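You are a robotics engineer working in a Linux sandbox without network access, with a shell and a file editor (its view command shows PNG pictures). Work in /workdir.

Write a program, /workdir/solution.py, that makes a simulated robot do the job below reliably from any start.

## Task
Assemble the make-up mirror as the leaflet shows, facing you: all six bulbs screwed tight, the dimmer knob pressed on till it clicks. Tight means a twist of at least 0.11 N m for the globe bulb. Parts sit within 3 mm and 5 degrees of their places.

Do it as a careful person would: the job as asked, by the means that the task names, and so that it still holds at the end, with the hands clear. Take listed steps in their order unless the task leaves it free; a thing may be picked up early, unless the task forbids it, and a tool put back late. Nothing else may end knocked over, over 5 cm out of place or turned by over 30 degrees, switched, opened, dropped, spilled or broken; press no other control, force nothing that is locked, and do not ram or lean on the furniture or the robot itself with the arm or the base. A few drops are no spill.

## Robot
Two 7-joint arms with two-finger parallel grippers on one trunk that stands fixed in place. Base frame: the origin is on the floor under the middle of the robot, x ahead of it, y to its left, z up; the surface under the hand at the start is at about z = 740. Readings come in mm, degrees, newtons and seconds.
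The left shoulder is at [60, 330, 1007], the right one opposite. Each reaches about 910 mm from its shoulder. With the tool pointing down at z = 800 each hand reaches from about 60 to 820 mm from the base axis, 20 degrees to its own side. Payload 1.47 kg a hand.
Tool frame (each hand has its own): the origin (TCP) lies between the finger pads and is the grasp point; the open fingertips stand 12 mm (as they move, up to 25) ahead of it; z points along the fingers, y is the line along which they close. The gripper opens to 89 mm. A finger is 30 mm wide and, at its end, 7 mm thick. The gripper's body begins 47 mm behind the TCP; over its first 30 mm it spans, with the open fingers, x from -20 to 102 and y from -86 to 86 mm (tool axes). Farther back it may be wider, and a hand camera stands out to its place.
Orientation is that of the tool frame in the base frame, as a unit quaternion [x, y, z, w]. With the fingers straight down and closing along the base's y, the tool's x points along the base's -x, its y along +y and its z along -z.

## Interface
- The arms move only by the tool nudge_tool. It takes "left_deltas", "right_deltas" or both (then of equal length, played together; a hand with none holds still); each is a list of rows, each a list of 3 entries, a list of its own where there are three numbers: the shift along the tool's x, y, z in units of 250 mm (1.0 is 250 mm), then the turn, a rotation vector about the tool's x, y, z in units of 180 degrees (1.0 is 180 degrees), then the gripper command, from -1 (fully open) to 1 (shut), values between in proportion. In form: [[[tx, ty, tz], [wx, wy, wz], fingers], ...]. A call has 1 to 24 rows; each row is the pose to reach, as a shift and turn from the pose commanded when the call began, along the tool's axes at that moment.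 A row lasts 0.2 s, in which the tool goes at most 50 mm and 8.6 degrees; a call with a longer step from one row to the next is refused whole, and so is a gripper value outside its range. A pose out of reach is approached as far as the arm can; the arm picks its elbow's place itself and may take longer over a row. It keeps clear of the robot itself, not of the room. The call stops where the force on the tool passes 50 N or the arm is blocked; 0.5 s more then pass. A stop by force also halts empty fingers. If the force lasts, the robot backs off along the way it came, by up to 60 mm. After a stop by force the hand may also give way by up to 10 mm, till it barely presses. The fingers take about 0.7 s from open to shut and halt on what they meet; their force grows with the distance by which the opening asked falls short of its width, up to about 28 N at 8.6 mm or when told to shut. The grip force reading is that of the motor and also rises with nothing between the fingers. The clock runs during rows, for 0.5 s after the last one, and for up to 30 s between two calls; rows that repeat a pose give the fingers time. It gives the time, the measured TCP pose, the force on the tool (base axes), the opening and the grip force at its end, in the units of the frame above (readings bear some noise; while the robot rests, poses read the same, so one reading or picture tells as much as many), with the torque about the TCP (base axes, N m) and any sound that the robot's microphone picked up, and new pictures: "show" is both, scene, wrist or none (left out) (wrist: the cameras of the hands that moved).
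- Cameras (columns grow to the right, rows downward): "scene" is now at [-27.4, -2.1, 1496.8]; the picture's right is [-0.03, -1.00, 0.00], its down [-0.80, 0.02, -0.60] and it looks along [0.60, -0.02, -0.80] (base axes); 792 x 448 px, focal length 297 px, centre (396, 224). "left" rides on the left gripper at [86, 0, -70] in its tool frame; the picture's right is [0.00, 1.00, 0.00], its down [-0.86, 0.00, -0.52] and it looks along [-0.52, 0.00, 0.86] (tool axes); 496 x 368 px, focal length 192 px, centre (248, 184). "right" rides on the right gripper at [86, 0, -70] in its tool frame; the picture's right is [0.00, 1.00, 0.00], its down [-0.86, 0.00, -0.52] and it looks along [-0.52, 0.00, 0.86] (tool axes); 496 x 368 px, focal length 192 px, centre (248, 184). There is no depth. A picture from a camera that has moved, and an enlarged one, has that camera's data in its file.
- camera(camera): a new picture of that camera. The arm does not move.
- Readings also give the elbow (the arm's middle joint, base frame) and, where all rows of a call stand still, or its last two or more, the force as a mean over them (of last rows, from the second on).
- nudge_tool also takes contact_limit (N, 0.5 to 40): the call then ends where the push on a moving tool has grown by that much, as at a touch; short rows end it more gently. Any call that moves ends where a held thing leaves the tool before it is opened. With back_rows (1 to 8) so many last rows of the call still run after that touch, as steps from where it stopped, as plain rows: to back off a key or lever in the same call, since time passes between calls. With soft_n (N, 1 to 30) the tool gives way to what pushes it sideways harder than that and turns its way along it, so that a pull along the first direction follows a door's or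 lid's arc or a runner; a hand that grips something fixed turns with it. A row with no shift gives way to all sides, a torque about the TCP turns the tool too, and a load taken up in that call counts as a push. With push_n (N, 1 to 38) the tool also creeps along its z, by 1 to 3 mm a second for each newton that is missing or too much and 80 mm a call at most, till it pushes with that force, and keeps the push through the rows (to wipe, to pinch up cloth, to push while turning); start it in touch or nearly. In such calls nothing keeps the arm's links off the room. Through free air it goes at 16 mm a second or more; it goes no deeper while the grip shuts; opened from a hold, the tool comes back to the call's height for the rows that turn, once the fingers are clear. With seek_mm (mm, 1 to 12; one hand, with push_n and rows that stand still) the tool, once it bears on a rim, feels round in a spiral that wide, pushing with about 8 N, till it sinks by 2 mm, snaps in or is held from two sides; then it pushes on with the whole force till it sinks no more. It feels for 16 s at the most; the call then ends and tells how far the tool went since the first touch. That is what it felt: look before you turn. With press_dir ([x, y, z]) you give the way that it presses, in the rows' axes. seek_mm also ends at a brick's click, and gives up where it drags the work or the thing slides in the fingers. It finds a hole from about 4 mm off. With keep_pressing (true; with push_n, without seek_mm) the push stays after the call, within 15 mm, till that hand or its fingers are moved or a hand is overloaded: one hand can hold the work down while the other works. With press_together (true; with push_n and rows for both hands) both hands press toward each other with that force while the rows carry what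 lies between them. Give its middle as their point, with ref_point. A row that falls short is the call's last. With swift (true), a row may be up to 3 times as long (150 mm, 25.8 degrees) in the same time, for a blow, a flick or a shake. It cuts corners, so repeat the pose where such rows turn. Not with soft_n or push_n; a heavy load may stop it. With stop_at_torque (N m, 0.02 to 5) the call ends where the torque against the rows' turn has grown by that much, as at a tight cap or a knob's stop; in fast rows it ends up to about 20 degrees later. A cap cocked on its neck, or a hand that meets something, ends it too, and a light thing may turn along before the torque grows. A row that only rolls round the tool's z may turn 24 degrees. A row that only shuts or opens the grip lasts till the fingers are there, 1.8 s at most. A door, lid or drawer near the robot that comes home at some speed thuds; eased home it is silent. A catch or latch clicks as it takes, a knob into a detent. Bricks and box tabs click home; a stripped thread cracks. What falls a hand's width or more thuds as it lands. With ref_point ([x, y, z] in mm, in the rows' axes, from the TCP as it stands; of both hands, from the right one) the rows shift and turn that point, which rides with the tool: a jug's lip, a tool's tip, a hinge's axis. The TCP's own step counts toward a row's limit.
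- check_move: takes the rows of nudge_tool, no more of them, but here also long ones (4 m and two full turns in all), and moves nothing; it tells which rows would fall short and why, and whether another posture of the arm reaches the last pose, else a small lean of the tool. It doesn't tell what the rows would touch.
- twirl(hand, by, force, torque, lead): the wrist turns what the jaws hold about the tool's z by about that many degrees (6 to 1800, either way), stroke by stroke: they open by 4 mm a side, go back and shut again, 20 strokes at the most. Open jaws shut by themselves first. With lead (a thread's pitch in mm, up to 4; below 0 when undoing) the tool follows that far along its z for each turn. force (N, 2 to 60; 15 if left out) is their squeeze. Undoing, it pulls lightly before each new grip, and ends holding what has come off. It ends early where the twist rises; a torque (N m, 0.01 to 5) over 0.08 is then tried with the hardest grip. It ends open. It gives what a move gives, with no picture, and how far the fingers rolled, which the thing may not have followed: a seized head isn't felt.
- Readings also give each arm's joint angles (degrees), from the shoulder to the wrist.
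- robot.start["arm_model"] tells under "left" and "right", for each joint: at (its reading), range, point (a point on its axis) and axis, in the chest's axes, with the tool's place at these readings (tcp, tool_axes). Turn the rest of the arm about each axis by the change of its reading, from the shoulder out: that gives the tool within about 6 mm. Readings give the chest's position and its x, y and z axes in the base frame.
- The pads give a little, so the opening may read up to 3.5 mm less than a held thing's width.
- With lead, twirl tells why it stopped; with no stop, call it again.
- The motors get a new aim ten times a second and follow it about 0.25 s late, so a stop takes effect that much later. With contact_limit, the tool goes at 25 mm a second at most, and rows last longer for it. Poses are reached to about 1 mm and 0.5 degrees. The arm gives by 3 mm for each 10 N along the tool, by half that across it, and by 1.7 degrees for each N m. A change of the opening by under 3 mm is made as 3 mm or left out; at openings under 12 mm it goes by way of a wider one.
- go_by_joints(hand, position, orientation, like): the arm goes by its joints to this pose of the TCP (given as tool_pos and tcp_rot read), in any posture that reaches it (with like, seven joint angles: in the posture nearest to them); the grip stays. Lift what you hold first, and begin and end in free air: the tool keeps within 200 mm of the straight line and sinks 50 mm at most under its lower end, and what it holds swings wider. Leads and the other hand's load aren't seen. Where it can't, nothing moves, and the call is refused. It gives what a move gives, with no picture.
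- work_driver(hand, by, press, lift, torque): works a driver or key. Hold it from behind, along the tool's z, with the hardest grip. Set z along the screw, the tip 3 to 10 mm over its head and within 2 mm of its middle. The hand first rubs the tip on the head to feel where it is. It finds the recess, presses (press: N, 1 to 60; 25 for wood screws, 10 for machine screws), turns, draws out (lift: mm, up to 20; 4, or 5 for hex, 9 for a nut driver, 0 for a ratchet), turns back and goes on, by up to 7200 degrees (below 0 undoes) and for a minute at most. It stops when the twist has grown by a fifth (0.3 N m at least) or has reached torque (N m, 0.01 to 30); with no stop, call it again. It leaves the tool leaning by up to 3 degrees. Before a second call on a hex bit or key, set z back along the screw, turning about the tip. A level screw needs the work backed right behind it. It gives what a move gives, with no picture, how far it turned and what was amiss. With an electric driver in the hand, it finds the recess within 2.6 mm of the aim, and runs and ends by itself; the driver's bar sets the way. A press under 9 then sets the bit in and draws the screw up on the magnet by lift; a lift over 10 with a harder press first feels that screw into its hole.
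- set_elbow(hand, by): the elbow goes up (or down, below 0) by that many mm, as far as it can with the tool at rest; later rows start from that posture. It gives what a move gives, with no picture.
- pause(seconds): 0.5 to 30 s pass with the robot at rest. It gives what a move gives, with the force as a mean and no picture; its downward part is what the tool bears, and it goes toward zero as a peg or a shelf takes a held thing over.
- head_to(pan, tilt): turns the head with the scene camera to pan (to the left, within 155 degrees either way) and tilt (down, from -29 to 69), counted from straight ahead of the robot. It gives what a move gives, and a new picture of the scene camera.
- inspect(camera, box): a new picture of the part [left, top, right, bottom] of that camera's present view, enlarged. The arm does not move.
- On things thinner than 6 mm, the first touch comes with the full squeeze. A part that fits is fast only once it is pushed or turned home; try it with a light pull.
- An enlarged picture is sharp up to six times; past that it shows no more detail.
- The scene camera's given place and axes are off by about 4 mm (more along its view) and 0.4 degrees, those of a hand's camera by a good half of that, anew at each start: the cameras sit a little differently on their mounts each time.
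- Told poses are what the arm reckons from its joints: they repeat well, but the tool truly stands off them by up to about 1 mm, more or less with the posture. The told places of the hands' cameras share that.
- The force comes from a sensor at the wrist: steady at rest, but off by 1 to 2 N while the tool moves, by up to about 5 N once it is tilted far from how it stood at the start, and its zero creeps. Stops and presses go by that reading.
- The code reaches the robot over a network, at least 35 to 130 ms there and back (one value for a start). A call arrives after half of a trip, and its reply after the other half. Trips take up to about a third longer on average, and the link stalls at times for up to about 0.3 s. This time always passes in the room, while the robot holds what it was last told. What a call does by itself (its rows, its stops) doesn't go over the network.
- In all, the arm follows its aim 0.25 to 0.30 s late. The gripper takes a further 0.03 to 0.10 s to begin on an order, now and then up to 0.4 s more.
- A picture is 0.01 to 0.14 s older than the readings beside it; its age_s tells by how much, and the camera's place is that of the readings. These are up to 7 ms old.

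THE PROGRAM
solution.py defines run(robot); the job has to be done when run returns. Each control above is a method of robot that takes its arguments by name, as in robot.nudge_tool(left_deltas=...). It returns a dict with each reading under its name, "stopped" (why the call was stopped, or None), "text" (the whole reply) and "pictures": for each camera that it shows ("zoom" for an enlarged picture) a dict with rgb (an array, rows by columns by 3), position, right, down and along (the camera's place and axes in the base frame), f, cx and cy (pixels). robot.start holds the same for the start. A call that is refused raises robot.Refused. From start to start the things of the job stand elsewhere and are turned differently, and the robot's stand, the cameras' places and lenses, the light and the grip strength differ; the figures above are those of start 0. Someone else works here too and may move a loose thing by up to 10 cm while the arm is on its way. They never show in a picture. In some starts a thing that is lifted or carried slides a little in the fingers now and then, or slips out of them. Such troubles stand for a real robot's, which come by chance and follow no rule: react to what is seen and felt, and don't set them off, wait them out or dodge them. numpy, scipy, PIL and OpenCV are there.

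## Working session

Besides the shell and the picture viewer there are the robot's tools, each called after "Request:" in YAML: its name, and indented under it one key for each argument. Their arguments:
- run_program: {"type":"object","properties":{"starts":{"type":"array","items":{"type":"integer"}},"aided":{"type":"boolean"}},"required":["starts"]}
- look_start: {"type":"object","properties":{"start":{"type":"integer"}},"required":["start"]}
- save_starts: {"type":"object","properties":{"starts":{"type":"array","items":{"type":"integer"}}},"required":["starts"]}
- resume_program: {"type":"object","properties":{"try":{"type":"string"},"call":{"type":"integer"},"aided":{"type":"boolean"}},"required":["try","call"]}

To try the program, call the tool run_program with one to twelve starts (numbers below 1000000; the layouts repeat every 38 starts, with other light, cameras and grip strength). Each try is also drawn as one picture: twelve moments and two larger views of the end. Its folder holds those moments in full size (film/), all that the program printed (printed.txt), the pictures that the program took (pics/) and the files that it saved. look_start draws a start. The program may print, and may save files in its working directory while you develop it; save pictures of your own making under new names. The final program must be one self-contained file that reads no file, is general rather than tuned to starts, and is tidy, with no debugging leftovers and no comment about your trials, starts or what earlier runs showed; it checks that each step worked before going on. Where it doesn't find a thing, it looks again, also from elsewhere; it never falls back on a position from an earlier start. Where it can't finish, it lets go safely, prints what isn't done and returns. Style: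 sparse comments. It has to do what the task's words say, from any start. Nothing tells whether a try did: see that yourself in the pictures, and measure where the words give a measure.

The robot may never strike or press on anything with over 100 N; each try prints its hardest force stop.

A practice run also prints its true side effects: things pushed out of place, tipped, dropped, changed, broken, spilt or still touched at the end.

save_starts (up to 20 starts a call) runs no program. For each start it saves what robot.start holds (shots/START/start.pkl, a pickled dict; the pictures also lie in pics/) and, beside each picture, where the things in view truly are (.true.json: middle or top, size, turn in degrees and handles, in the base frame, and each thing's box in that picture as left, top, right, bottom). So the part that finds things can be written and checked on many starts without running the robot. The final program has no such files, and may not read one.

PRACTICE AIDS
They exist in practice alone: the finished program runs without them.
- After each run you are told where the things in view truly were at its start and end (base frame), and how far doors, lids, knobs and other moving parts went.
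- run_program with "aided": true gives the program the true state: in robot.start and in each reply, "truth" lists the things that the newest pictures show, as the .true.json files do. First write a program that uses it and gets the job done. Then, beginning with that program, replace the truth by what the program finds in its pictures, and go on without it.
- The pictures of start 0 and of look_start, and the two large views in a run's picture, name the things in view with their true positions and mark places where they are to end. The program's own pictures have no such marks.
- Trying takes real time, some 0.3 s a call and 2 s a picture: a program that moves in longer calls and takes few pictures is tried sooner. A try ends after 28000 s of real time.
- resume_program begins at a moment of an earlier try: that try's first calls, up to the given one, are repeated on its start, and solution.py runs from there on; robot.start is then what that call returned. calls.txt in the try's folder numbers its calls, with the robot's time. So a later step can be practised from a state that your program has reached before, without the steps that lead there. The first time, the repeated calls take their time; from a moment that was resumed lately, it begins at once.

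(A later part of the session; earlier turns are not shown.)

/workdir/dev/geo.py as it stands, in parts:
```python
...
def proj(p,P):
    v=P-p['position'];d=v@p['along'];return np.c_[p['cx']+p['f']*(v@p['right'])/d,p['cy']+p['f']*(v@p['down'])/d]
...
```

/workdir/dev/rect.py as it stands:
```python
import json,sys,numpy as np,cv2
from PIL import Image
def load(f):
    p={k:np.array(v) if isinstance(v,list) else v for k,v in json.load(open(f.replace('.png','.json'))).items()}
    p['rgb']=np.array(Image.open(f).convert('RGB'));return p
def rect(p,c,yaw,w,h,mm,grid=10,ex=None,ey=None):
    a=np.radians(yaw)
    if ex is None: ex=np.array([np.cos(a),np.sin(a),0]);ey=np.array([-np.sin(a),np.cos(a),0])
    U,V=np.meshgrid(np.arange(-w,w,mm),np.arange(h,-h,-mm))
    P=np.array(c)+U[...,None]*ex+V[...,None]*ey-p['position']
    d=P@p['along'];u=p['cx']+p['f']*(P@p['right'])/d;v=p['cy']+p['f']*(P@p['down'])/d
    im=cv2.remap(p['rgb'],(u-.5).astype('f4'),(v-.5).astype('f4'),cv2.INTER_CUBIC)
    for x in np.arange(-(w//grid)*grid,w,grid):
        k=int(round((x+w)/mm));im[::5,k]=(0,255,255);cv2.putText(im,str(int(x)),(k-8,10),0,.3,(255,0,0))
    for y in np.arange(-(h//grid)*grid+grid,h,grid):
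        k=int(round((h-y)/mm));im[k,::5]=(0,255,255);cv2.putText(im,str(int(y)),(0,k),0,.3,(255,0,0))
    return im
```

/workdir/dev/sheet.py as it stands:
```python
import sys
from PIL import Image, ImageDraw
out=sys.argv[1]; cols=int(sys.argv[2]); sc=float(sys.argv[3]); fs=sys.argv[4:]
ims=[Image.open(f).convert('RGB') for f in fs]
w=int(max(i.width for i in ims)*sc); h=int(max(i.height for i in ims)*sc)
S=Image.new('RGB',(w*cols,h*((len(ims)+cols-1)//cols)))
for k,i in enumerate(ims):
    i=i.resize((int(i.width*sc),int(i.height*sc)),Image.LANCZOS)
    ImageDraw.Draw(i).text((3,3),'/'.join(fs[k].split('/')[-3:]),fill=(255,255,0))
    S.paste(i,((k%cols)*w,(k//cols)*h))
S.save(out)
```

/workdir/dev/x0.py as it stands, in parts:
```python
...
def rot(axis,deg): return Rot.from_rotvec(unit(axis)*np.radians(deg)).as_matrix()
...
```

```bash
cd /workdir; cat > dev/log.sh <<'E'
d=$(ls -d /workdir/runs/* | tail -1); grep -v '^c=\|transit' $d/printed.txt | sed 's/ q=\[[^]]*\] el=\[[^]]*\]//; s/, /,/g' | cut -c1-260
E
sh dev/log.sh; d=$(ls -d runs/* | tail -1); ls $d/pics/*zoom.png | xargs -n1 basename | tr '\n' ' '
```

```text
go_by_joints t=6.3 right p=[584.2,-109.9,860.4] F=[0.0,0.3,0.1] T=[-0.05,0.0,0.0] op=88.7 gf=0.1 
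move t=8.1 right p=[584.1,-109.8,860.4] F=[0.1,0.2,0.0] T=[-0.03,0.01,-0.01] op=60.0 gf=0.1 
move t=11.1 right p=[585.3,-111.2,815.1] F=[-0.4,-0.9,1.1] T=[-0.05,-0.04,-0.04] op=60.0 gf=0.2 stopped in row 4 (right hand): the force on the tool changed by as much as was asked; the commanded pose now lies on the row's line,as far along as the tool got
pause t=12.2 right p=[584.3,-110.0,815.2] F=[-0.3,-0.3,0.5] T=[0.03,-0.02,-0.01] op=60.0 gf=0.0 
move t=15.0 right p=[584.9,-109.1,818.3] F=[-1.3,0.4,7.6] T=[-0.06,0.04,-0.01] op=0.0 gf=17.3 
move t=16.0 right p=[583.8,-109.8,827.7] F=[-0.2,0.0,0.0] T=[0.0,-0.03,-0.01] op=0.0 gf=18.4 stopped in row 3 (right hand): the held thing left the tool; the commanded pose is now the measured one
pause t=17.1 right p=[583.7,-109.8,827.5] F=[-0.1,0.2,0.1] T=[-0.03,-0.01,-0.01] op=0.0 gf=18.8 
   TRUTH foot {'centre': [572.0,-136.0,767.0],'yaw': -25.0,'tilt': 0,'foot_top_z': [740.0,794.0]}
move t=18.6 right p=[584.2,-109.6,818.3] F=[-5.4,-1.7,10.7] T=[-0.12,0.15,-0.03] op=0.0 gf=17.0 
move t=21.3 right p=[584.3,-109.9,817.9] F=[0.0,0.1,-0.1] T=[-0.02,-0.01,-0.01] op=70.0 gf=0.0 
move t=22.5 right p=[583.0,-110.1,932.1] F=[-0.2,0.2,-0.2] T=[-0.03,-0.03,-0.01] op=70.0 gf=0.1 
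go_by_joints t=24.3 right p=[409.6,-36.2,899.6] F=[0.0,-0.1,0.1] T=[0.02,0.01,-0.01] op=70.0 gf=0.0 
move t=25.9 right p=[409.9,-36.3,899.6] F=[0.2,-0.2,0.0] T=[0.03,0.02,-0.01] op=44.9 gf=0.1 
move t=27.3 right p=[409.8,-36.7,835.0] F=[-0.1,-0.4,0.1] T=[0.05,0.0,0.0] op=44.9 gf=0.0 
move t=29.7 right p=[409.6,-36.6,815.7] F=[-0.4,-0.2,0.7] T=[0.0,-0.03,0.01] op=45.2 gf=0.0 stopped in row 9 (right hand): the force on the tool changed by as much as was asked; the commanded pose now lies on the row's line,as far along as the tool got
move t=30.9 right p=[410.0,-36.3,819.6] F=[-0.3,-0.2,0.0] T=[0.02,-0.05,-0.01] op=44.9 gf=0.0 
move t=33.1 right p=[410.0,-36.3,819.6] F=[0.2,0.0,0.4] T=[0.02,-0.02,0.0] op=22.8 gf=22.9 
move t=35.0 right p=[410.4,-36.9,834.4] F=[-0.1,0.0,-4.6] T=[-0.01,-0.34,0.0] op=23.6 gf=22.9 
pause t=36.0 right p=[410.3,-37.0,834.3] F=[-0.1,0.1,-4.4] T=[-0.01,-0.34,-0.01] op=23.6 gf=23.0 
   TRUTH mirror frame {'centre': [336.0,-64.0,797.0],'yaw': -3.0,'tilt': 4,'foot_top_z': [769.0,825.0]}
move t=38.3 right p=[410.3,-37.1,859.3] F=[-0.5,-0.5,-5.0] T=[0.03,-0.31,-0.02] op=24.5 gf=22.5 
pause t=39.4 right p=[410.4,-37.1,859.8] F=[-0.2,0.0,-4.6] T=[-0.03,-0.26,-0.03] op=24.5 gf=23.3 
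   TRUTH mirror frame {'centre': [339.0,-64.0,811.0],'yaw': -3.0,'tilt': 12,'foot_top_z': [769.0,853.0]}
move t=42.6 right p=[409.9,-36.4,824.6] F=[-2.9,-2.8,8.3] T=[-0.08,0.12,0.0] op=22.8 gf=23.9 
move t=45.1 right p=[409.9,-36.3,824.8] F=[-0.2,-0.1,0.1] T=[0.01,-0.04,0.0] op=69.5 gf=0.0 
move t=46.3 right p=[410.0,-37.2,939.9] F=[-0.2,-0.4,-0.5] T=[0.04,-0.03,-0.01] op=69.5 gf=0.2 
move t=48.9 right p=[400.6,-299.3,949.7] F=[-0.1,-0.2,0.0] T=[0.03,-0.02,0.0] op=69.5 gf=0.0 
   TRUTH mirror frame {'centre': [334.0,-64.0,789.0],'yaw': -3.0,'tilt': 0,'foot_top_z': [772.0,806.0]}
go_by_joints t=53.5 left p=[440.4,174.7,879.8] F=[-0.2,-0.5,0.0] T=[0.08,-0.02,0.0] op=88.7 gf=0.0 
move t=55.3 left p=[440.4,174.7,879.8] F=[-0.1,-0.4,0.0] T=[0.05,0.0,0.0] op=52.0 gf=0.1 
move t=57.3 left p=[439.8,175.4,794.2] F=[-0.1,-0.4,-0.2] T=[0.06,-0.02,0.0] op=52.0 gf=0.0 
move t=59.3 left p=[439.6,175.4,794.1] F=[-0.1,-0.3,-0.1] T=[0.05,-0.01,0.0] op=39.3 gf=22.6 
move t=61.2 left p=[439.3,175.6,874.2] F=[0.0,-0.2,-0.3] T=[0.03,0.0,0.0] op=39.3 gf=22.6 
   TRUTH bulb {'centre': [440.0,176.0,858.0],'yaw': -90.0,'tilt': 0,'foot_top_z': [828.0,889.0]}
move t=62.6 left p=[414.1,52.9,864.5] F=[-0.1,0.0,-0.1] T=[0.0,0.0,0.0] op=39.3 gf=22.4 
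move t=65.8 left p=[414.4,53.5,847.1] F=[0.0,-0.4,-0.1] T=[0.13,0.02,0.02] op=39.3 gf=22.9 stopped in row 13 (left hand): the force on the tool changed by as much as was asked; the commanded pose now lies on the row's line,as far along as the tool got
pause t=66.9 left p=[414.4,53.5,847.1] F=[-0.1,-0.3,-0.2] T=[0.1,0.0,0.02] op=39.3 gf=22.6 
   TRUTH bulb {'centre': [415.0,54.0,831.0],'yaw': -90.0,'tilt': 0,'foot_top_z': [801.0,862.0]}
move t=68.5 left p=[414.4,53.5,847.1] F=[0.2,-0.1,0.0] T=[0.03,0.04,0.0] op=51.7 gf=0.0 
move t=70.3 left p=[414.1,53.4,847.4] F=[0.1,0.0,0.1] T=[0.01,0.02,0.0] op=51.7 gf=0.0 
move t=72.2 left p=[414.5,53.1,847.5] F=[0.4,1.5,0.3] T=[0.08,0.0,-0.03] op=38.8 gf=22.8 
roll t=74.2 left p=[414.8,53.2,847.2] F=[0.1,-0.2,-0.1] T=[0.04,-0.01,-0.03] op=38.8 gf=22.7 
roll t=76.2 left p=[414.5,53.4,846.9] F=[0.1,-0.2,0.1] T=[0.06,-0.02,0.01] op=38.8 gf=22.8 
roll t=79.0 left p=[414.5,53.2,846.7] F=[-0.2,-0.3,-0.4] T=[0.06,0.02,-0.02] op=38.8 gf=22.8 
   TRUTH bulb {'centre': [414.0,53.0,830.0],'yaw': 150.0,'tilt': 0,'foot_top_z': [800.0,861.0]}
move t=81.3 left p=[414.6,53.1,847.0] F=[-0.1,-0.1,-0.1] T=[0.03,-0.01,0.0] op=52.4 gf=0.0 
move t=83.1 left p=[414.2,53.3,846.8] F=[0.0,-0.1,0.1] T=[0.01,0.0,0.0] op=52.4 gf=0.0 
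move t=85.0 left p=[414.1,53.0,847.3] F=[-0.2,-0.5,0.1] T=[0.07,-0.02,0.0] op=38.8 gf=22.7 
roll t=87.0 left p=[413.8,52.9,847.0] F=[-0.2,-0.1,0.2] T=[0.04,-0.04,0.01] op=38.8 gf=23.0 
roll t=89.6 left p=[413.6,53.1,846.9] F=[-0.5,-0.3,-0.2] T=[0.05,-0.04,-0.02] op=38.8 gf=22.3 
roll t=91.6 left p=[414.4,52.9,847.5] F=[-0.1,-0.5,-0.2] T=[0.08,0.01,0.0] op=38.8 gf=22.9 
   TRUTH bulb {'centre': [415.0,53.0,831.0],'yaw': 30.0,'tilt': 0,'foot_top_z': [800.0,861.0]}
move t=93.9 left p=[414.3,53.0,847.4] F=[-0.2,0.0,-0.3] T=[0.0,-0.01,-0.01] op=52.4 gf=0.1 
move t=95.7 left p=[414.2,53.4,847.3] F=[-0.2,-0.2,-0.3] T=[0.02,-0.02,0.0] op=52.4 gf=0.0 
move t=97.3 left p=[414.3,53.5,847.5] F=[-0.1,-0.1,-0.3] T=[0.02,-0.01,0.0] op=39.3 gf=22.8 
roll t=99.3 left p=[414.1,53.3,847.2] F=[0.4,0.0,0.0] T=[0.08,0.0,0.01] op=39.3 gf=22.4 
roll t=101.2 left p=[414.7,52.9,846.9] F=[0.6,0.1,-0.2] T=[0.0,0.0,-0.03] op=39.3 gf=22.4 
roll t=103.8 left p=[414.1,52.9,846.7] F=[-0.5,-0.2,-0.1] T=[0.0,0.0,-0.02] op=39.3 gf=22.9 
   TRUTH bulb {'centre': [413.0,53.0,829.0],'yaw': -90.0,'tilt': 0,'foot_top_z': [798.0,859.0]}
move t=106.1 left p=[414.4,52.9,847.0] F=[0.0,0.0,0.0] T=[0.01,0.01,0.0] op=51.7 gf=0.1 
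move t=107.9 left p=[414.5,53.3,847.0] F=[0.0,0.0,-0.1] T=[0.02,0.0,-0.01] op=51.7 gf=0.0 
move t=109.5 left p=[414.2,53.2,847.2] F=[-0.5,-0.3,0.4] T=[0.03,-0.04,0.02] op=38.8 gf=22.8 
roll t=111.5 left p=[414.0,53.2,846.9] F=[-0.3,-0.3,0.0] T=[0.02,-0.01,-0.01] op=38.8 gf=22.3 
roll t=114.4 left p=[413.9,53.2,846.7] F=[-0.1,-0.2,-0.1] T=[0.06,0.03,-0.02] op=38.8 gf=22.9 
roll t=116.4 left p=[414.3,52.9,847.2] F=[0.1,0.0,-0.2] T=[0.09,-0.06,0.02] op=38.8 gf=23.2 
   TRUTH bulb {'centre': [415.0,53.0,828.0],'yaw': 149.0,'tilt': 0,'foot_top_z': [798.0,859.0]}
move t=118.7 left p=[414.2,53.0,847.2] F=[-0.1,0.0,-0.4] T=[0.0,0.0,-0.01] op=52.4 gf=0.2 
move t=120.5 left p=[413.5,53.6,847.1] F=[-0.1,0.0,-0.5] T=[0.01,0.0,0.0] op=52.4 gf=0.2 
move t=122.1 left p=[414.6,53.4,847.4] F=[0.0,-0.3,0.1] T=[0.04,-0.01,0.01] op=39.3 gf=22.9 
roll t=124.0 left p=[414.2,53.3,847.1] F=[0.2,0.5,0.0] T=[0.04,-0.02,0.01] op=39.3 gf=22.7 
roll t=126.0 left p=[414.2,53.4,846.7] F=[-0.2,-0.3,-0.3] T=[0.04,-0.06,-0.02] op=39.3 gf=22.8 
roll t=128.8 left p=[413.6,53.7,846.6] F=[-0.2,-0.2,0.1] T=[0.04,0.01,-0.02] op=39.3 gf=22.8 
   TRUTH bulb {'centre': [413.0,54.0,827.0],'yaw': 28.0,'tilt': 0,'foot_top_z': [797.0,857.0]}
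move t=131.1 left p=[413.9,53.6,846.9] F=[-0.2,-0.2,-0.1] T=[0.02,-0.03,0.0] op=51.7 gf=0.1 
move t=132.9 left p=[414.0,53.6,846.7] F=[-0.4,0.0,0.0] T=[0.0,-0.06,-0.01] op=51.7 gf=0.1 
move t=134.5 left p=[413.7,53.3,846.9] F=[-0.3,0.0,0.0] T=[0.0,-0.05,-0.01] op=39.3 gf=22.7 
roll t=136.3 left p=[414.2,52.9,846.7] F=[-0.3,-0.1,0.0] T=[0.02,-0.02,-0.01] op=39.3 gf=23.2 
roll t=139.0 left p=[413.8,53.2,846.6] F=[-0.5,-0.4,0.0] T=[0.07,-0.03,-0.03] op=39.3 gf=22.8 
roll t=140.8 left p=[413.9,53.1,847.1] F=[-0.1,0.1,0.0] T=[0.03,-0.02,-0.02] op=39.3 gf=22.8 
   TRUTH bulb {'centre': [415.0,54.0,827.0],'yaw': -92.0,'tilt': 0,'foot_top_z': [796.0,857.0]}
move t=143.1 left p=[413.8,53.1,846.9] F=[-0.1,0.0,0.0] T=[0.0,-0.02,0.0] op=51.7 gf=0.0 
move t=144.9 left p=[414.0,53.7,847.4] F=[-0.1,-0.3,-0.2] T=[0.03,-0.01,-0.01] op=51.7 gf=0.0 
move t=146.5 left p=[414.1,53.5,847.8] F=[0.4,-0.1,0.6] T=[0.03,0.0,-0.01] op=38.8 gf=23.0 
roll t=148.5 left p=[414.3,53.5,847.5] F=[0.0,0.2,0.0] T=[0.01,-0.07,-0.02] op=38.8 gf=22.8 
roll t=150.6 left p=[414.5,53.4,847.1] F=[-0.4,-0.2,0.0] T=[0.02,-0.04,-0.01] op=38.8 gf=23.1 
roll t=152.6 left p=[414.7,53.4,846.7] F=[-0.4,0.0,0.0] T=[0.0,-0.05,-0.01] op=38.8 gf=23.1 
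   TRUTH bulb {'centre': [415.0,53.0,825.0],'yaw': 148.0,'tilt': 0,'foot_top_z': [794.0,855.0]}
move t=154.1 left p=[414.7,53.4,846.7] F=[-0.3,0.1,-0.1] T=[-0.02,-0.04,0.01] op=52.4 gf=0.1 
move t=155.9 left p=[414.0,53.2,847.3] F=[-0.4,-0.5,-0.2] T=[0.07,-0.04,-0.01] op=52.4 gf=0.1 
move t=157.5 left p=[414.0,53.7,847.0] F=[-0.3,-0.3,0.1] T=[0.04,-0.01,-0.01] op=39.3 gf=22.6 
roll t=159.6 left p=[414.4,53.4,846.7] F=[0.1,-0.1,-0.2] T=[0.0,-0.06,-0.02] op=39.3 gf=22.5 
roll t=162.2 left p=[413.7,53.5,846.6] F=[-0.3,-0.1,-0.2] T=[0.02,0.0,-0.01] op=39.3 gf=22.9 
roll t=164.2 left p=[413.9,53.5,847.2] F=[0.5,0.7,0.0] T=[0.05,-0.03,0.02] op=39.3 gf=22.9 
   TRUTH bulb {'centre': [414.0,54.0,825.0],'yaw': 28.0,'tilt': 0,'foot_top_z': [794.0,855.0]}
move t=166.5 left p=[414.0,53.0,846.9] F=[-0.2,0.0,-0.1] T=[-0.01,-0.02,0.0] op=51.7 gf=0.1 
move t=168.3 left p=[414.2,53.6,847.6] F=[0.3,0.0,-0.4] T=[0.02,0.04,0.0] op=51.7 gf=0.1 
move t=169.9 left p=[414.1,53.1,847.2] F=[-0.3,0.0,-0.2] T=[-0.01,-0.03,0.0] op=39.3 gf=22.6 
roll t=171.9 left p=[413.7,53.1,847.0] F=[0.0,0.1,-0.1] T=[-0.01,0.0,-0.01] op=39.3 gf=23.0 
roll t=174.6 left p=[414.1,53.1,846.8] F=[-0.7,-0.8,-0.3] T=[0.02,-0.01,-0.02] op=39.3 gf=22.9 
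roll t=176.2 left p=[414.0,53.4,847.1] F=[0.1,1.2,-0.1] T=[-0.05,0.08,-0.15] op=39.3 gf=23.3 stopped in row 5 (left hand): the torque grew by the amount asked; the commanded pose is now the measured one
   TRUTH bulb {'centre': [415.0,54.0,824.0],'yaw': -81.0,'tilt': 0,'foot_top_z': [793.0,854.0]}
030_zoom.png 045_zoom.png 051_zoom.png 131_zoom.png 
```

```bash
cd /workdir
python3 - <<'E'
import sys;sys.path.insert(0,'dev')
from geo import *
p=load('runs/004_start0/pics/040_zoom.png');im=cv2.resize(p['rgb'],None,fx=1.6,fy=1.6);im=(255*(im/255.)**.55).astype('u1')
R=rot([0,0,1],-2.3);c=np.array([434.5,36,0])
for y,z,col in[(151,790,(255,0,0)),(151,772,(255,0,0)),(151,740,(0,255,0)),(151,751,(0,255,255)),(141,748,(255,255,0)),(131,748,(255,0,255)),(121,748,(255,255,255))]:
    P=np.array([[x,y,z] for x in range(-95,96,10)])@R.T+c
    for u in proj(p,P):cv2.circle(im,tuple((u*1.6).astype(int)),1,col,-1)
Image.fromarray(im).save('v/1.png')
Image.open('runs/007_start17/pics/045_zoom.png').save('v/2.png');Image.open('runs/007_start17/pics/030_zoom.png').save('v/3.png');Image.open('runs/007_start17/pics/131_zoom.png').save('v/4.png')
E
python3 dev/sheet.py v/a.png 2 1 v/{1,2,3,4}.png
```

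```text
(no output)
```

View /workdir/v/a.png

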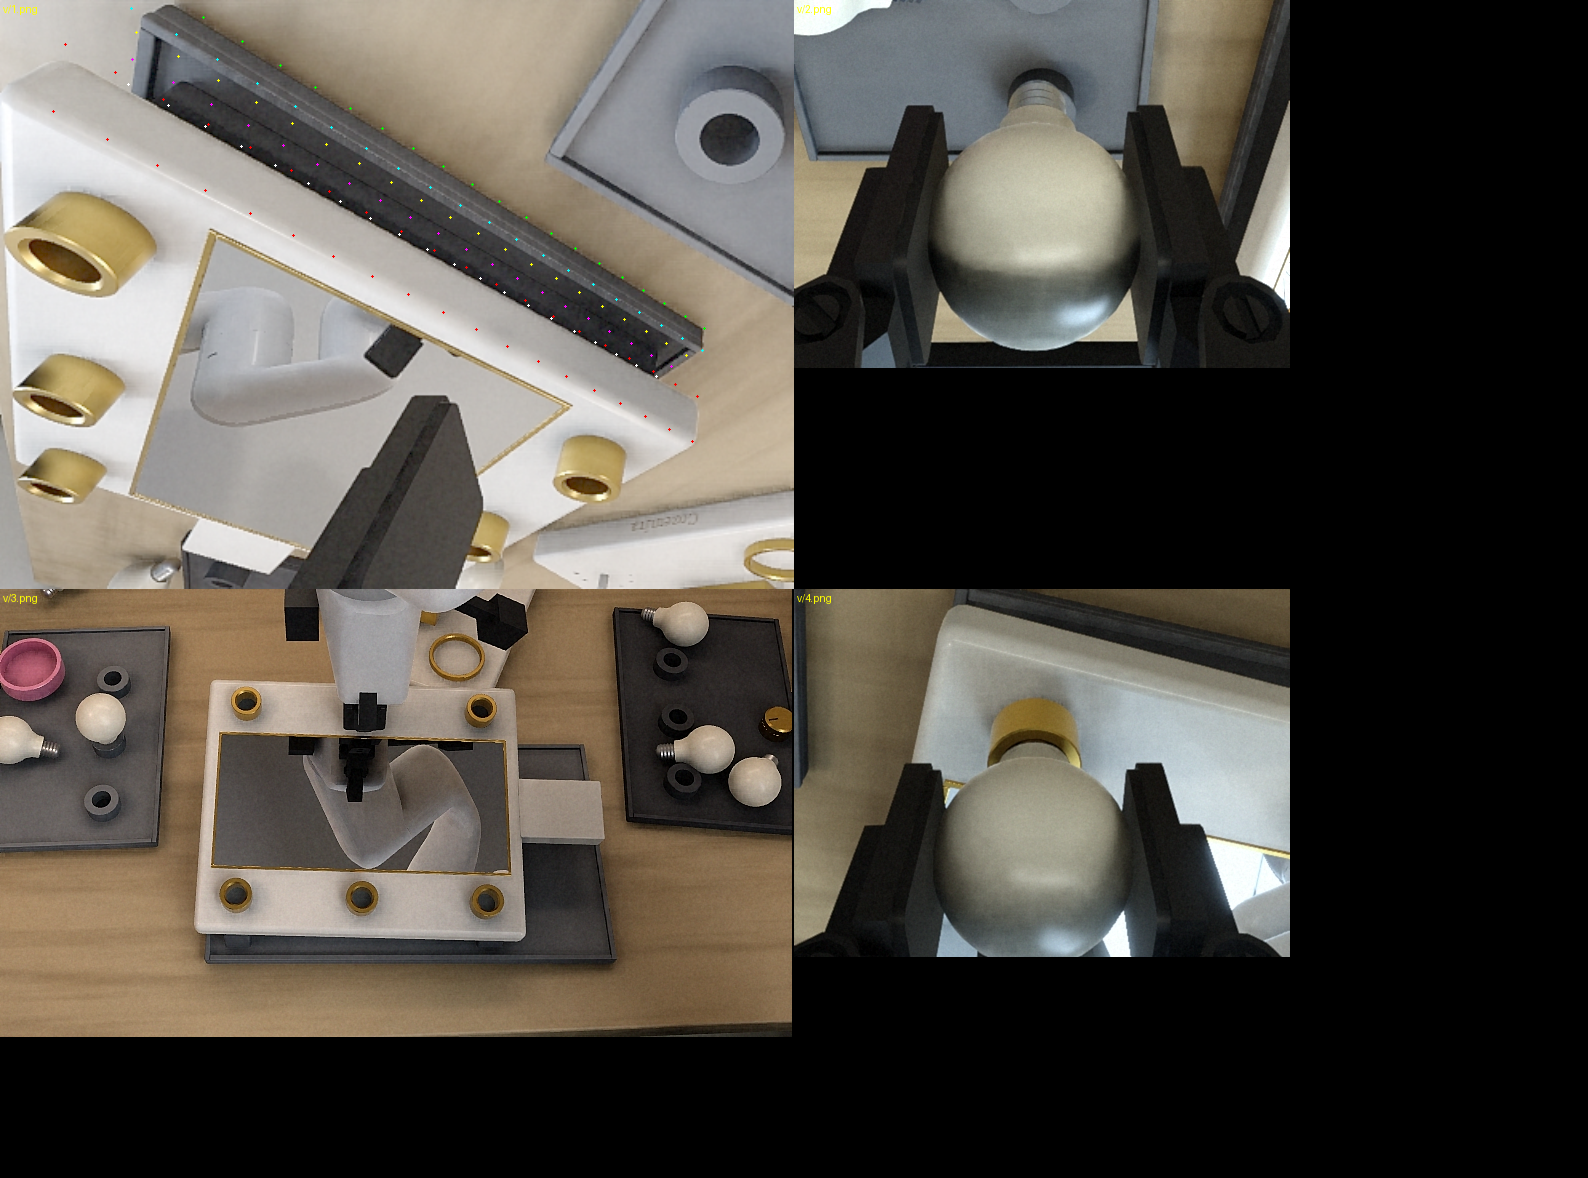

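```bash
cd /workdir; ls; ls dev; cat dev/x0.py dev/x1.py
```

```text
dev
pics
runs
shots
solution.py
start0
v
geo.py
geo2.py
geo3.py
k0.py
k1.py
log.sh
rect.py
sheet.py
t.py
tab.py
top.py
x0.py
x1.py
import time, pickle
import numpy as np
from scipy.spatial.transform import Rotation as Rot
np.set_printoptions(precision=2,suppress=True,linewidth=170)
def unit(v): v=np.asarray(v,float); return v/np.linalg.norm(v)
def rot(axis,deg): return Rot.from_rotvec(unit(axis)*np.radians(deg)).as_matrix()
def axes(z,x):
    z=unit(z); x=np.asarray(x,float); x=unit(x-z*(x@z)); return np.column_stack([x,np.cross(z,x),z])
DOWN=axes([0,0,-1],[-1,0,0])
def down(yaw=0): return rot([0,0,1],yaw)@DOWN
class X:
    def __init__(s,robot):
        s.robot=robot; s.r=robot.start; s.cmd={}; s.g={}
        for h in('left','right'):
            s.cmd[h]=s.pose(h); s.g[h]=-1 if s.r[h+'_opening']>80 else 1
    def pose(s,h): return np.array(s.r[h+'_tool_pos']),Rot.from_quat(s.r[h+'_tcp_rot']).as_matrix()
    def show(s,h,tag=''):
        r=s.r; extra=[l for l in r['text'].split('\n') if not l.startswith(('t:','left_','right_','chest','head pan','truth','left joints','right joints'))]
        print(f"{tag} t={r['t']} {h} p={r[h+'_tool_pos']} F={r[h+'_contact_force']} T={r[h+'_torque']} op={r[h+'_opening']} gf={r[h+'_gripper_force']} q={r[h+'_joint angles']} el={r[h+'_elbow']}",' | '.join(extra))
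    def call(s,name,h,tag='',**k):
        s.r=getattr(s.robot,name)(**k); s.cmd[h]=s.pose(h); s.show(h,tag or name); return s.r
    def go(s,h,p,R,like=None,tag=''):
        k={} if like is None else {'like':list(map(float,like))}
        return s.call('go_by_joints',h,tag,hand=h,position=list(map(float,p)),orientation=Rot.from_matrix(R).as_quat().tolist(),**k)
    def move(s,h,p=None,R=None,op=None,step=45,turn=8,hold=0,tag='',d=None,**k):
        p0,R0=s.cmd[h]; p=p0 if p is None else np.asarray(p,float); R=R0 if R is None else R
        if d is not None: p=p+np.asarray(d,float)
        if op is not None: s.g[h]=float(np.clip(1-2*op/89,-1,1))
        w=Rot.from_matrix(R0.T@R).as_rotvec()
        n=int(max(1,np.ceil(np.linalg.norm(p-p0)/step),np.ceil(np.degrees(np.linalg.norm(w))/turn)))
        P=[(p0+(p-p0)*i/n,R0@Rot.from_rotvec(w*i/n).as_matrix()) for i in range(1,n+1)]; P+=[P[-1]]*hold
        while P:
            a,P=P[:24],P[24:]; p0,R0=s.cmd[h]
            rows=[[(R0.T@(q-p0)/250).tolist(),(Rot.from_matrix(R0.T@Q).as_rotvec()/np.pi).tolist(),s.g[h]] for q,Q in a]
            s.r=s.robot.nudge_tool(**{h+'_deltas':rows},**k)
            s.cmd[h]=s.pose(h) if s.r['stopped'] or 'out of reach' in s.r['text'] or 'push_n' in k or 'soft_n' in k else a[-1]
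            if s.r['stopped'] or 'out of reach' in s.r['text']: break
        s.show(h,tag or 'move'); return s.r
    def zoom(s,h,P,z=6):
        c=s.cam(h); v=np.asarray(P,float)-c[0]; u=248+191.9*(v@c[1])/(v@c[3]); w=184+191.9*(v@c[2])/(v@c[3])
        a,b=248/z,184/z; u=np.clip(u,a,496-a); w=np.clip(w,b,368-b)
        r=s.robot.inspect(camera=h,box=[int(u-a),int(w-b),int(u+a),int(w+b)]); return r
    def cam(s,h):
        p,R=s.pose(h); return p+R@[86.5,0,-70.3],R[:,1],R@[-.856,0,-.517],R@[-.517,0,.856]
    def look(s,h,P,dist=130,yaw=0,tilt=0,z=(3,)):
        R=down(yaw)@rot([0,1,0],tilt); p=np.asarray(P,float)-R@(np.array([86.5,0,-70.3])+dist*np.array([-.517,0,.856]))
        s.move(h,p,R); s.robot.camera(camera=h)
        for k in z: s.zoom(h,P,k)
class Kin:
    def __init__(s,m,chest):
        s.at=np.radians(m['at']); s.lim=np.radians(m['range'])
        s.P=np.array(m['point'])+chest; s.A=np.array([unit(a) for a in m['axis']])
        s.tcp=np.array(m['tcp'])+chest; s.R=Rot.from_matrix(np.array(m['tool_axes']).T).as_matrix()
        s.K=np.array([np.cross(np.eye(3),a) for a in s.A]); s.KK=s.K@s.K
    def fk(s,q):
        q=np.atleast_2d(q); n=len(q); R=np.tile(np.eye(3),(n,1,1)); t=np.zeros((n,3)); P=np.empty((n,7,3)); A=np.empty((n,7,3))
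        d=q-s.at
        for i in range(7):
            P[:,i]=R@s.P[i]+t; A[:,i]=R@s.A[i]
            R=R@(np.eye(3)+np.sin(d[:,i])[:,None,None]*s.K[i]+(1-np.cos(d[:,i]))[:,None,None]*s.KK[i])
            t=P[:,i]-R@s.P[i]
        return R@s.tcp+t,R@s.R,P,A
    def step(s,q,p,R,damp=1e-5):
        p0,R0,P,A=s.fk(q)
        J=np.concatenate([np.cross(A,p0[:,None]-P)/1000,A],2)
        e=np.c_[(p-p0)/1000,Rot.from_matrix(R@R0.transpose(0,2,1)).as_rotvec()]
        dq=(J@np.linalg.solve(J.transpose(0,2,1)@J+damp*np.eye(6),e[...,None]))[...,0]
        dq/=np.maximum(1,np.abs(dq).max(1,keepdims=True)/.5)
        return q+dq,np.linalg.norm(e*[1,1,1,.1,.1,.1],axis=1)*1000
    def solve(s,p,R,n=300):
        q=np.random.default_rng(0).uniform(s.lim[:,0],s.lim[:,1],(n,7))
        for i in range(45): q,e=s.step(q,p,R,1e-3 if i<25 else 1e-6)
        q=(q+np.pi)%(2*np.pi)-np.pi
        return q[(e<.1)&(s.margin(q)>0)]
    def margin(s,q): return np.degrees(np.minimum(q-s.lim[:,0],s.lim[:,1]-q).min(-1))
    def track(s,q,poses):
        Q=[];E=np.zeros(len(q))
        for p,R in poses:
            for i in range(3): q,e=s.step(q,p,R)
            Q.append(q);E=np.maximum(E,e)
        return np.stack(Q,1),E
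def dense(poses,step=25,turn=6):
    out=[poses[0]]
    for (p0,R0),(p,R) in zip(poses,poses[1:]):
        p0=np.asarray(p0,float);p=np.asarray(p,float);w=Rot.from_matrix(R0.T@R).as_rotvec()
        n=int(max(1,np.ceil(np.linalg.norm(p-p0)/step),np.ceil(np.degrees(np.linalg.norm(w))/turn)))
        out+=[(p0+(p-p0)*i/n,R0@Rot.from_rotvec(w*i/n).as_matrix()) for i in range(1,n+1)]
    return out
def best(k,h,poses,q0=None,wall=-450,top=1,v=False):
    D=dense(poses);q=k.solve(*D[0]);Q,E=k.track(q,D);n,m,_=Q.shape
    p,R,P,A=k.fk(Q.reshape(-1,7));P=P.reshape(n,m,7,3)
    mg=k.margin(Q).min(1);sg=1 if h=='left' else -1
    out=(sg*P[:,:,2:5,1]).max((1,2));low=P[:,:,2:5,2].min((1,2));ez=P[:,:,3,2].min(1)
    jump=np.degrees(np.abs(np.diff(Q,axis=1)).max((1,2))) if m>1 else np.zeros(n)
    c=np.maximum(0,25-mg)*3+np.maximum(0,out-abs(wall)+40)+np.maximum(0,900-low)+(1300-ez)*.1+jump*2+(E>1)*1e4+(mg<2)*1e3+np.maximum(0,200-(sg*P[:,:,2:4,1]).min((1,2)))
    if q0 is not None: c+=np.degrees(np.abs(Q[:,0]-q0).max(1))*.15
    o=np.argsort(c)
    if v:
        for i in o[:top]: print(f'c={c[i]:.0f} mg={mg[i]:.0f} out={out[i]:.0f} low={low[i]:.0f} jump={jump[i]:.0f} E={E[i]:.1f}',np.degrees(Q[i,0]).round(),np.degrees(Q[i,-1]).round(),P[i,0,3].round())
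    return Q[o[0],0]
def goto(x,h,poses,wall=-450):
    k=x.kin[h];q0=np.radians(x.r[h+'_joint angles']);q=best(k,h,poses,q0,wall,v=True)
    Q=q0+(q-q0)*np.linspace(0,1,20)[:,None];p,R,P,A=k.fk(Q);print('   transit tcp z',p[:,2].min().round(),'y',p[:,1].min().round(),p[:,1].max().round(),'elbow y',P[:,2:5,1].min().round(),P[:,2:5,1].max().round())
    x.go(h,*poses[0],like=np.degrees(q))
def setup(robot):
    x=X(robot);x.kin={h:Kin(robot.start['arm_model'][h],np.array(robot.start['chest position'])) for h in('left','right')};return x
def view(x,h,P,dist,yaw,tilt=0,z=(3,)):
    R=down(yaw)@rot([0,1,0],tilt); p=np.asarray(P,float)-R@(np.array([86.5,0,-70.3])+dist*np.array([-.517,0,.856]))
    assert p[2]>835,p
    goto(x,h,[(p,R)])
    for k in z: x.zoom(h,P,k)
def szoom(x,P,z):
    c=x.robot.start['pictures']['scene'];v=np.asarray(P,float)-c['position'];u=396+c['f']*(v@c['right'])/(v@c['along']);w=224+c['f']*(v@c['down'])/(v@c['along'])
    a,b=396/z,224/z;u=np.clip(u,a,792-a);w=np.clip(w,b,448-b);x.robot.inspect(camera='scene',box=[int(u-a),int(w-b),int(u+a),int(w+b)])
def truth(x,name,near=None,cam='scene'):
    T=[t for t in x.robot.camera(camera=cam)['truth'] if name in t['name']]
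    if near is not None: T.sort(key=lambda t:np.linalg.norm(np.array(t['centre'])-near))
    t=T[0] if T else None
    print('   TRUTH',name,t and {k:v for k,v in t.items() if k not in('size','name','box')});return t
def thing(robot,name): return [t for t in robot.start['truth'] if name in t['name']][0]
```

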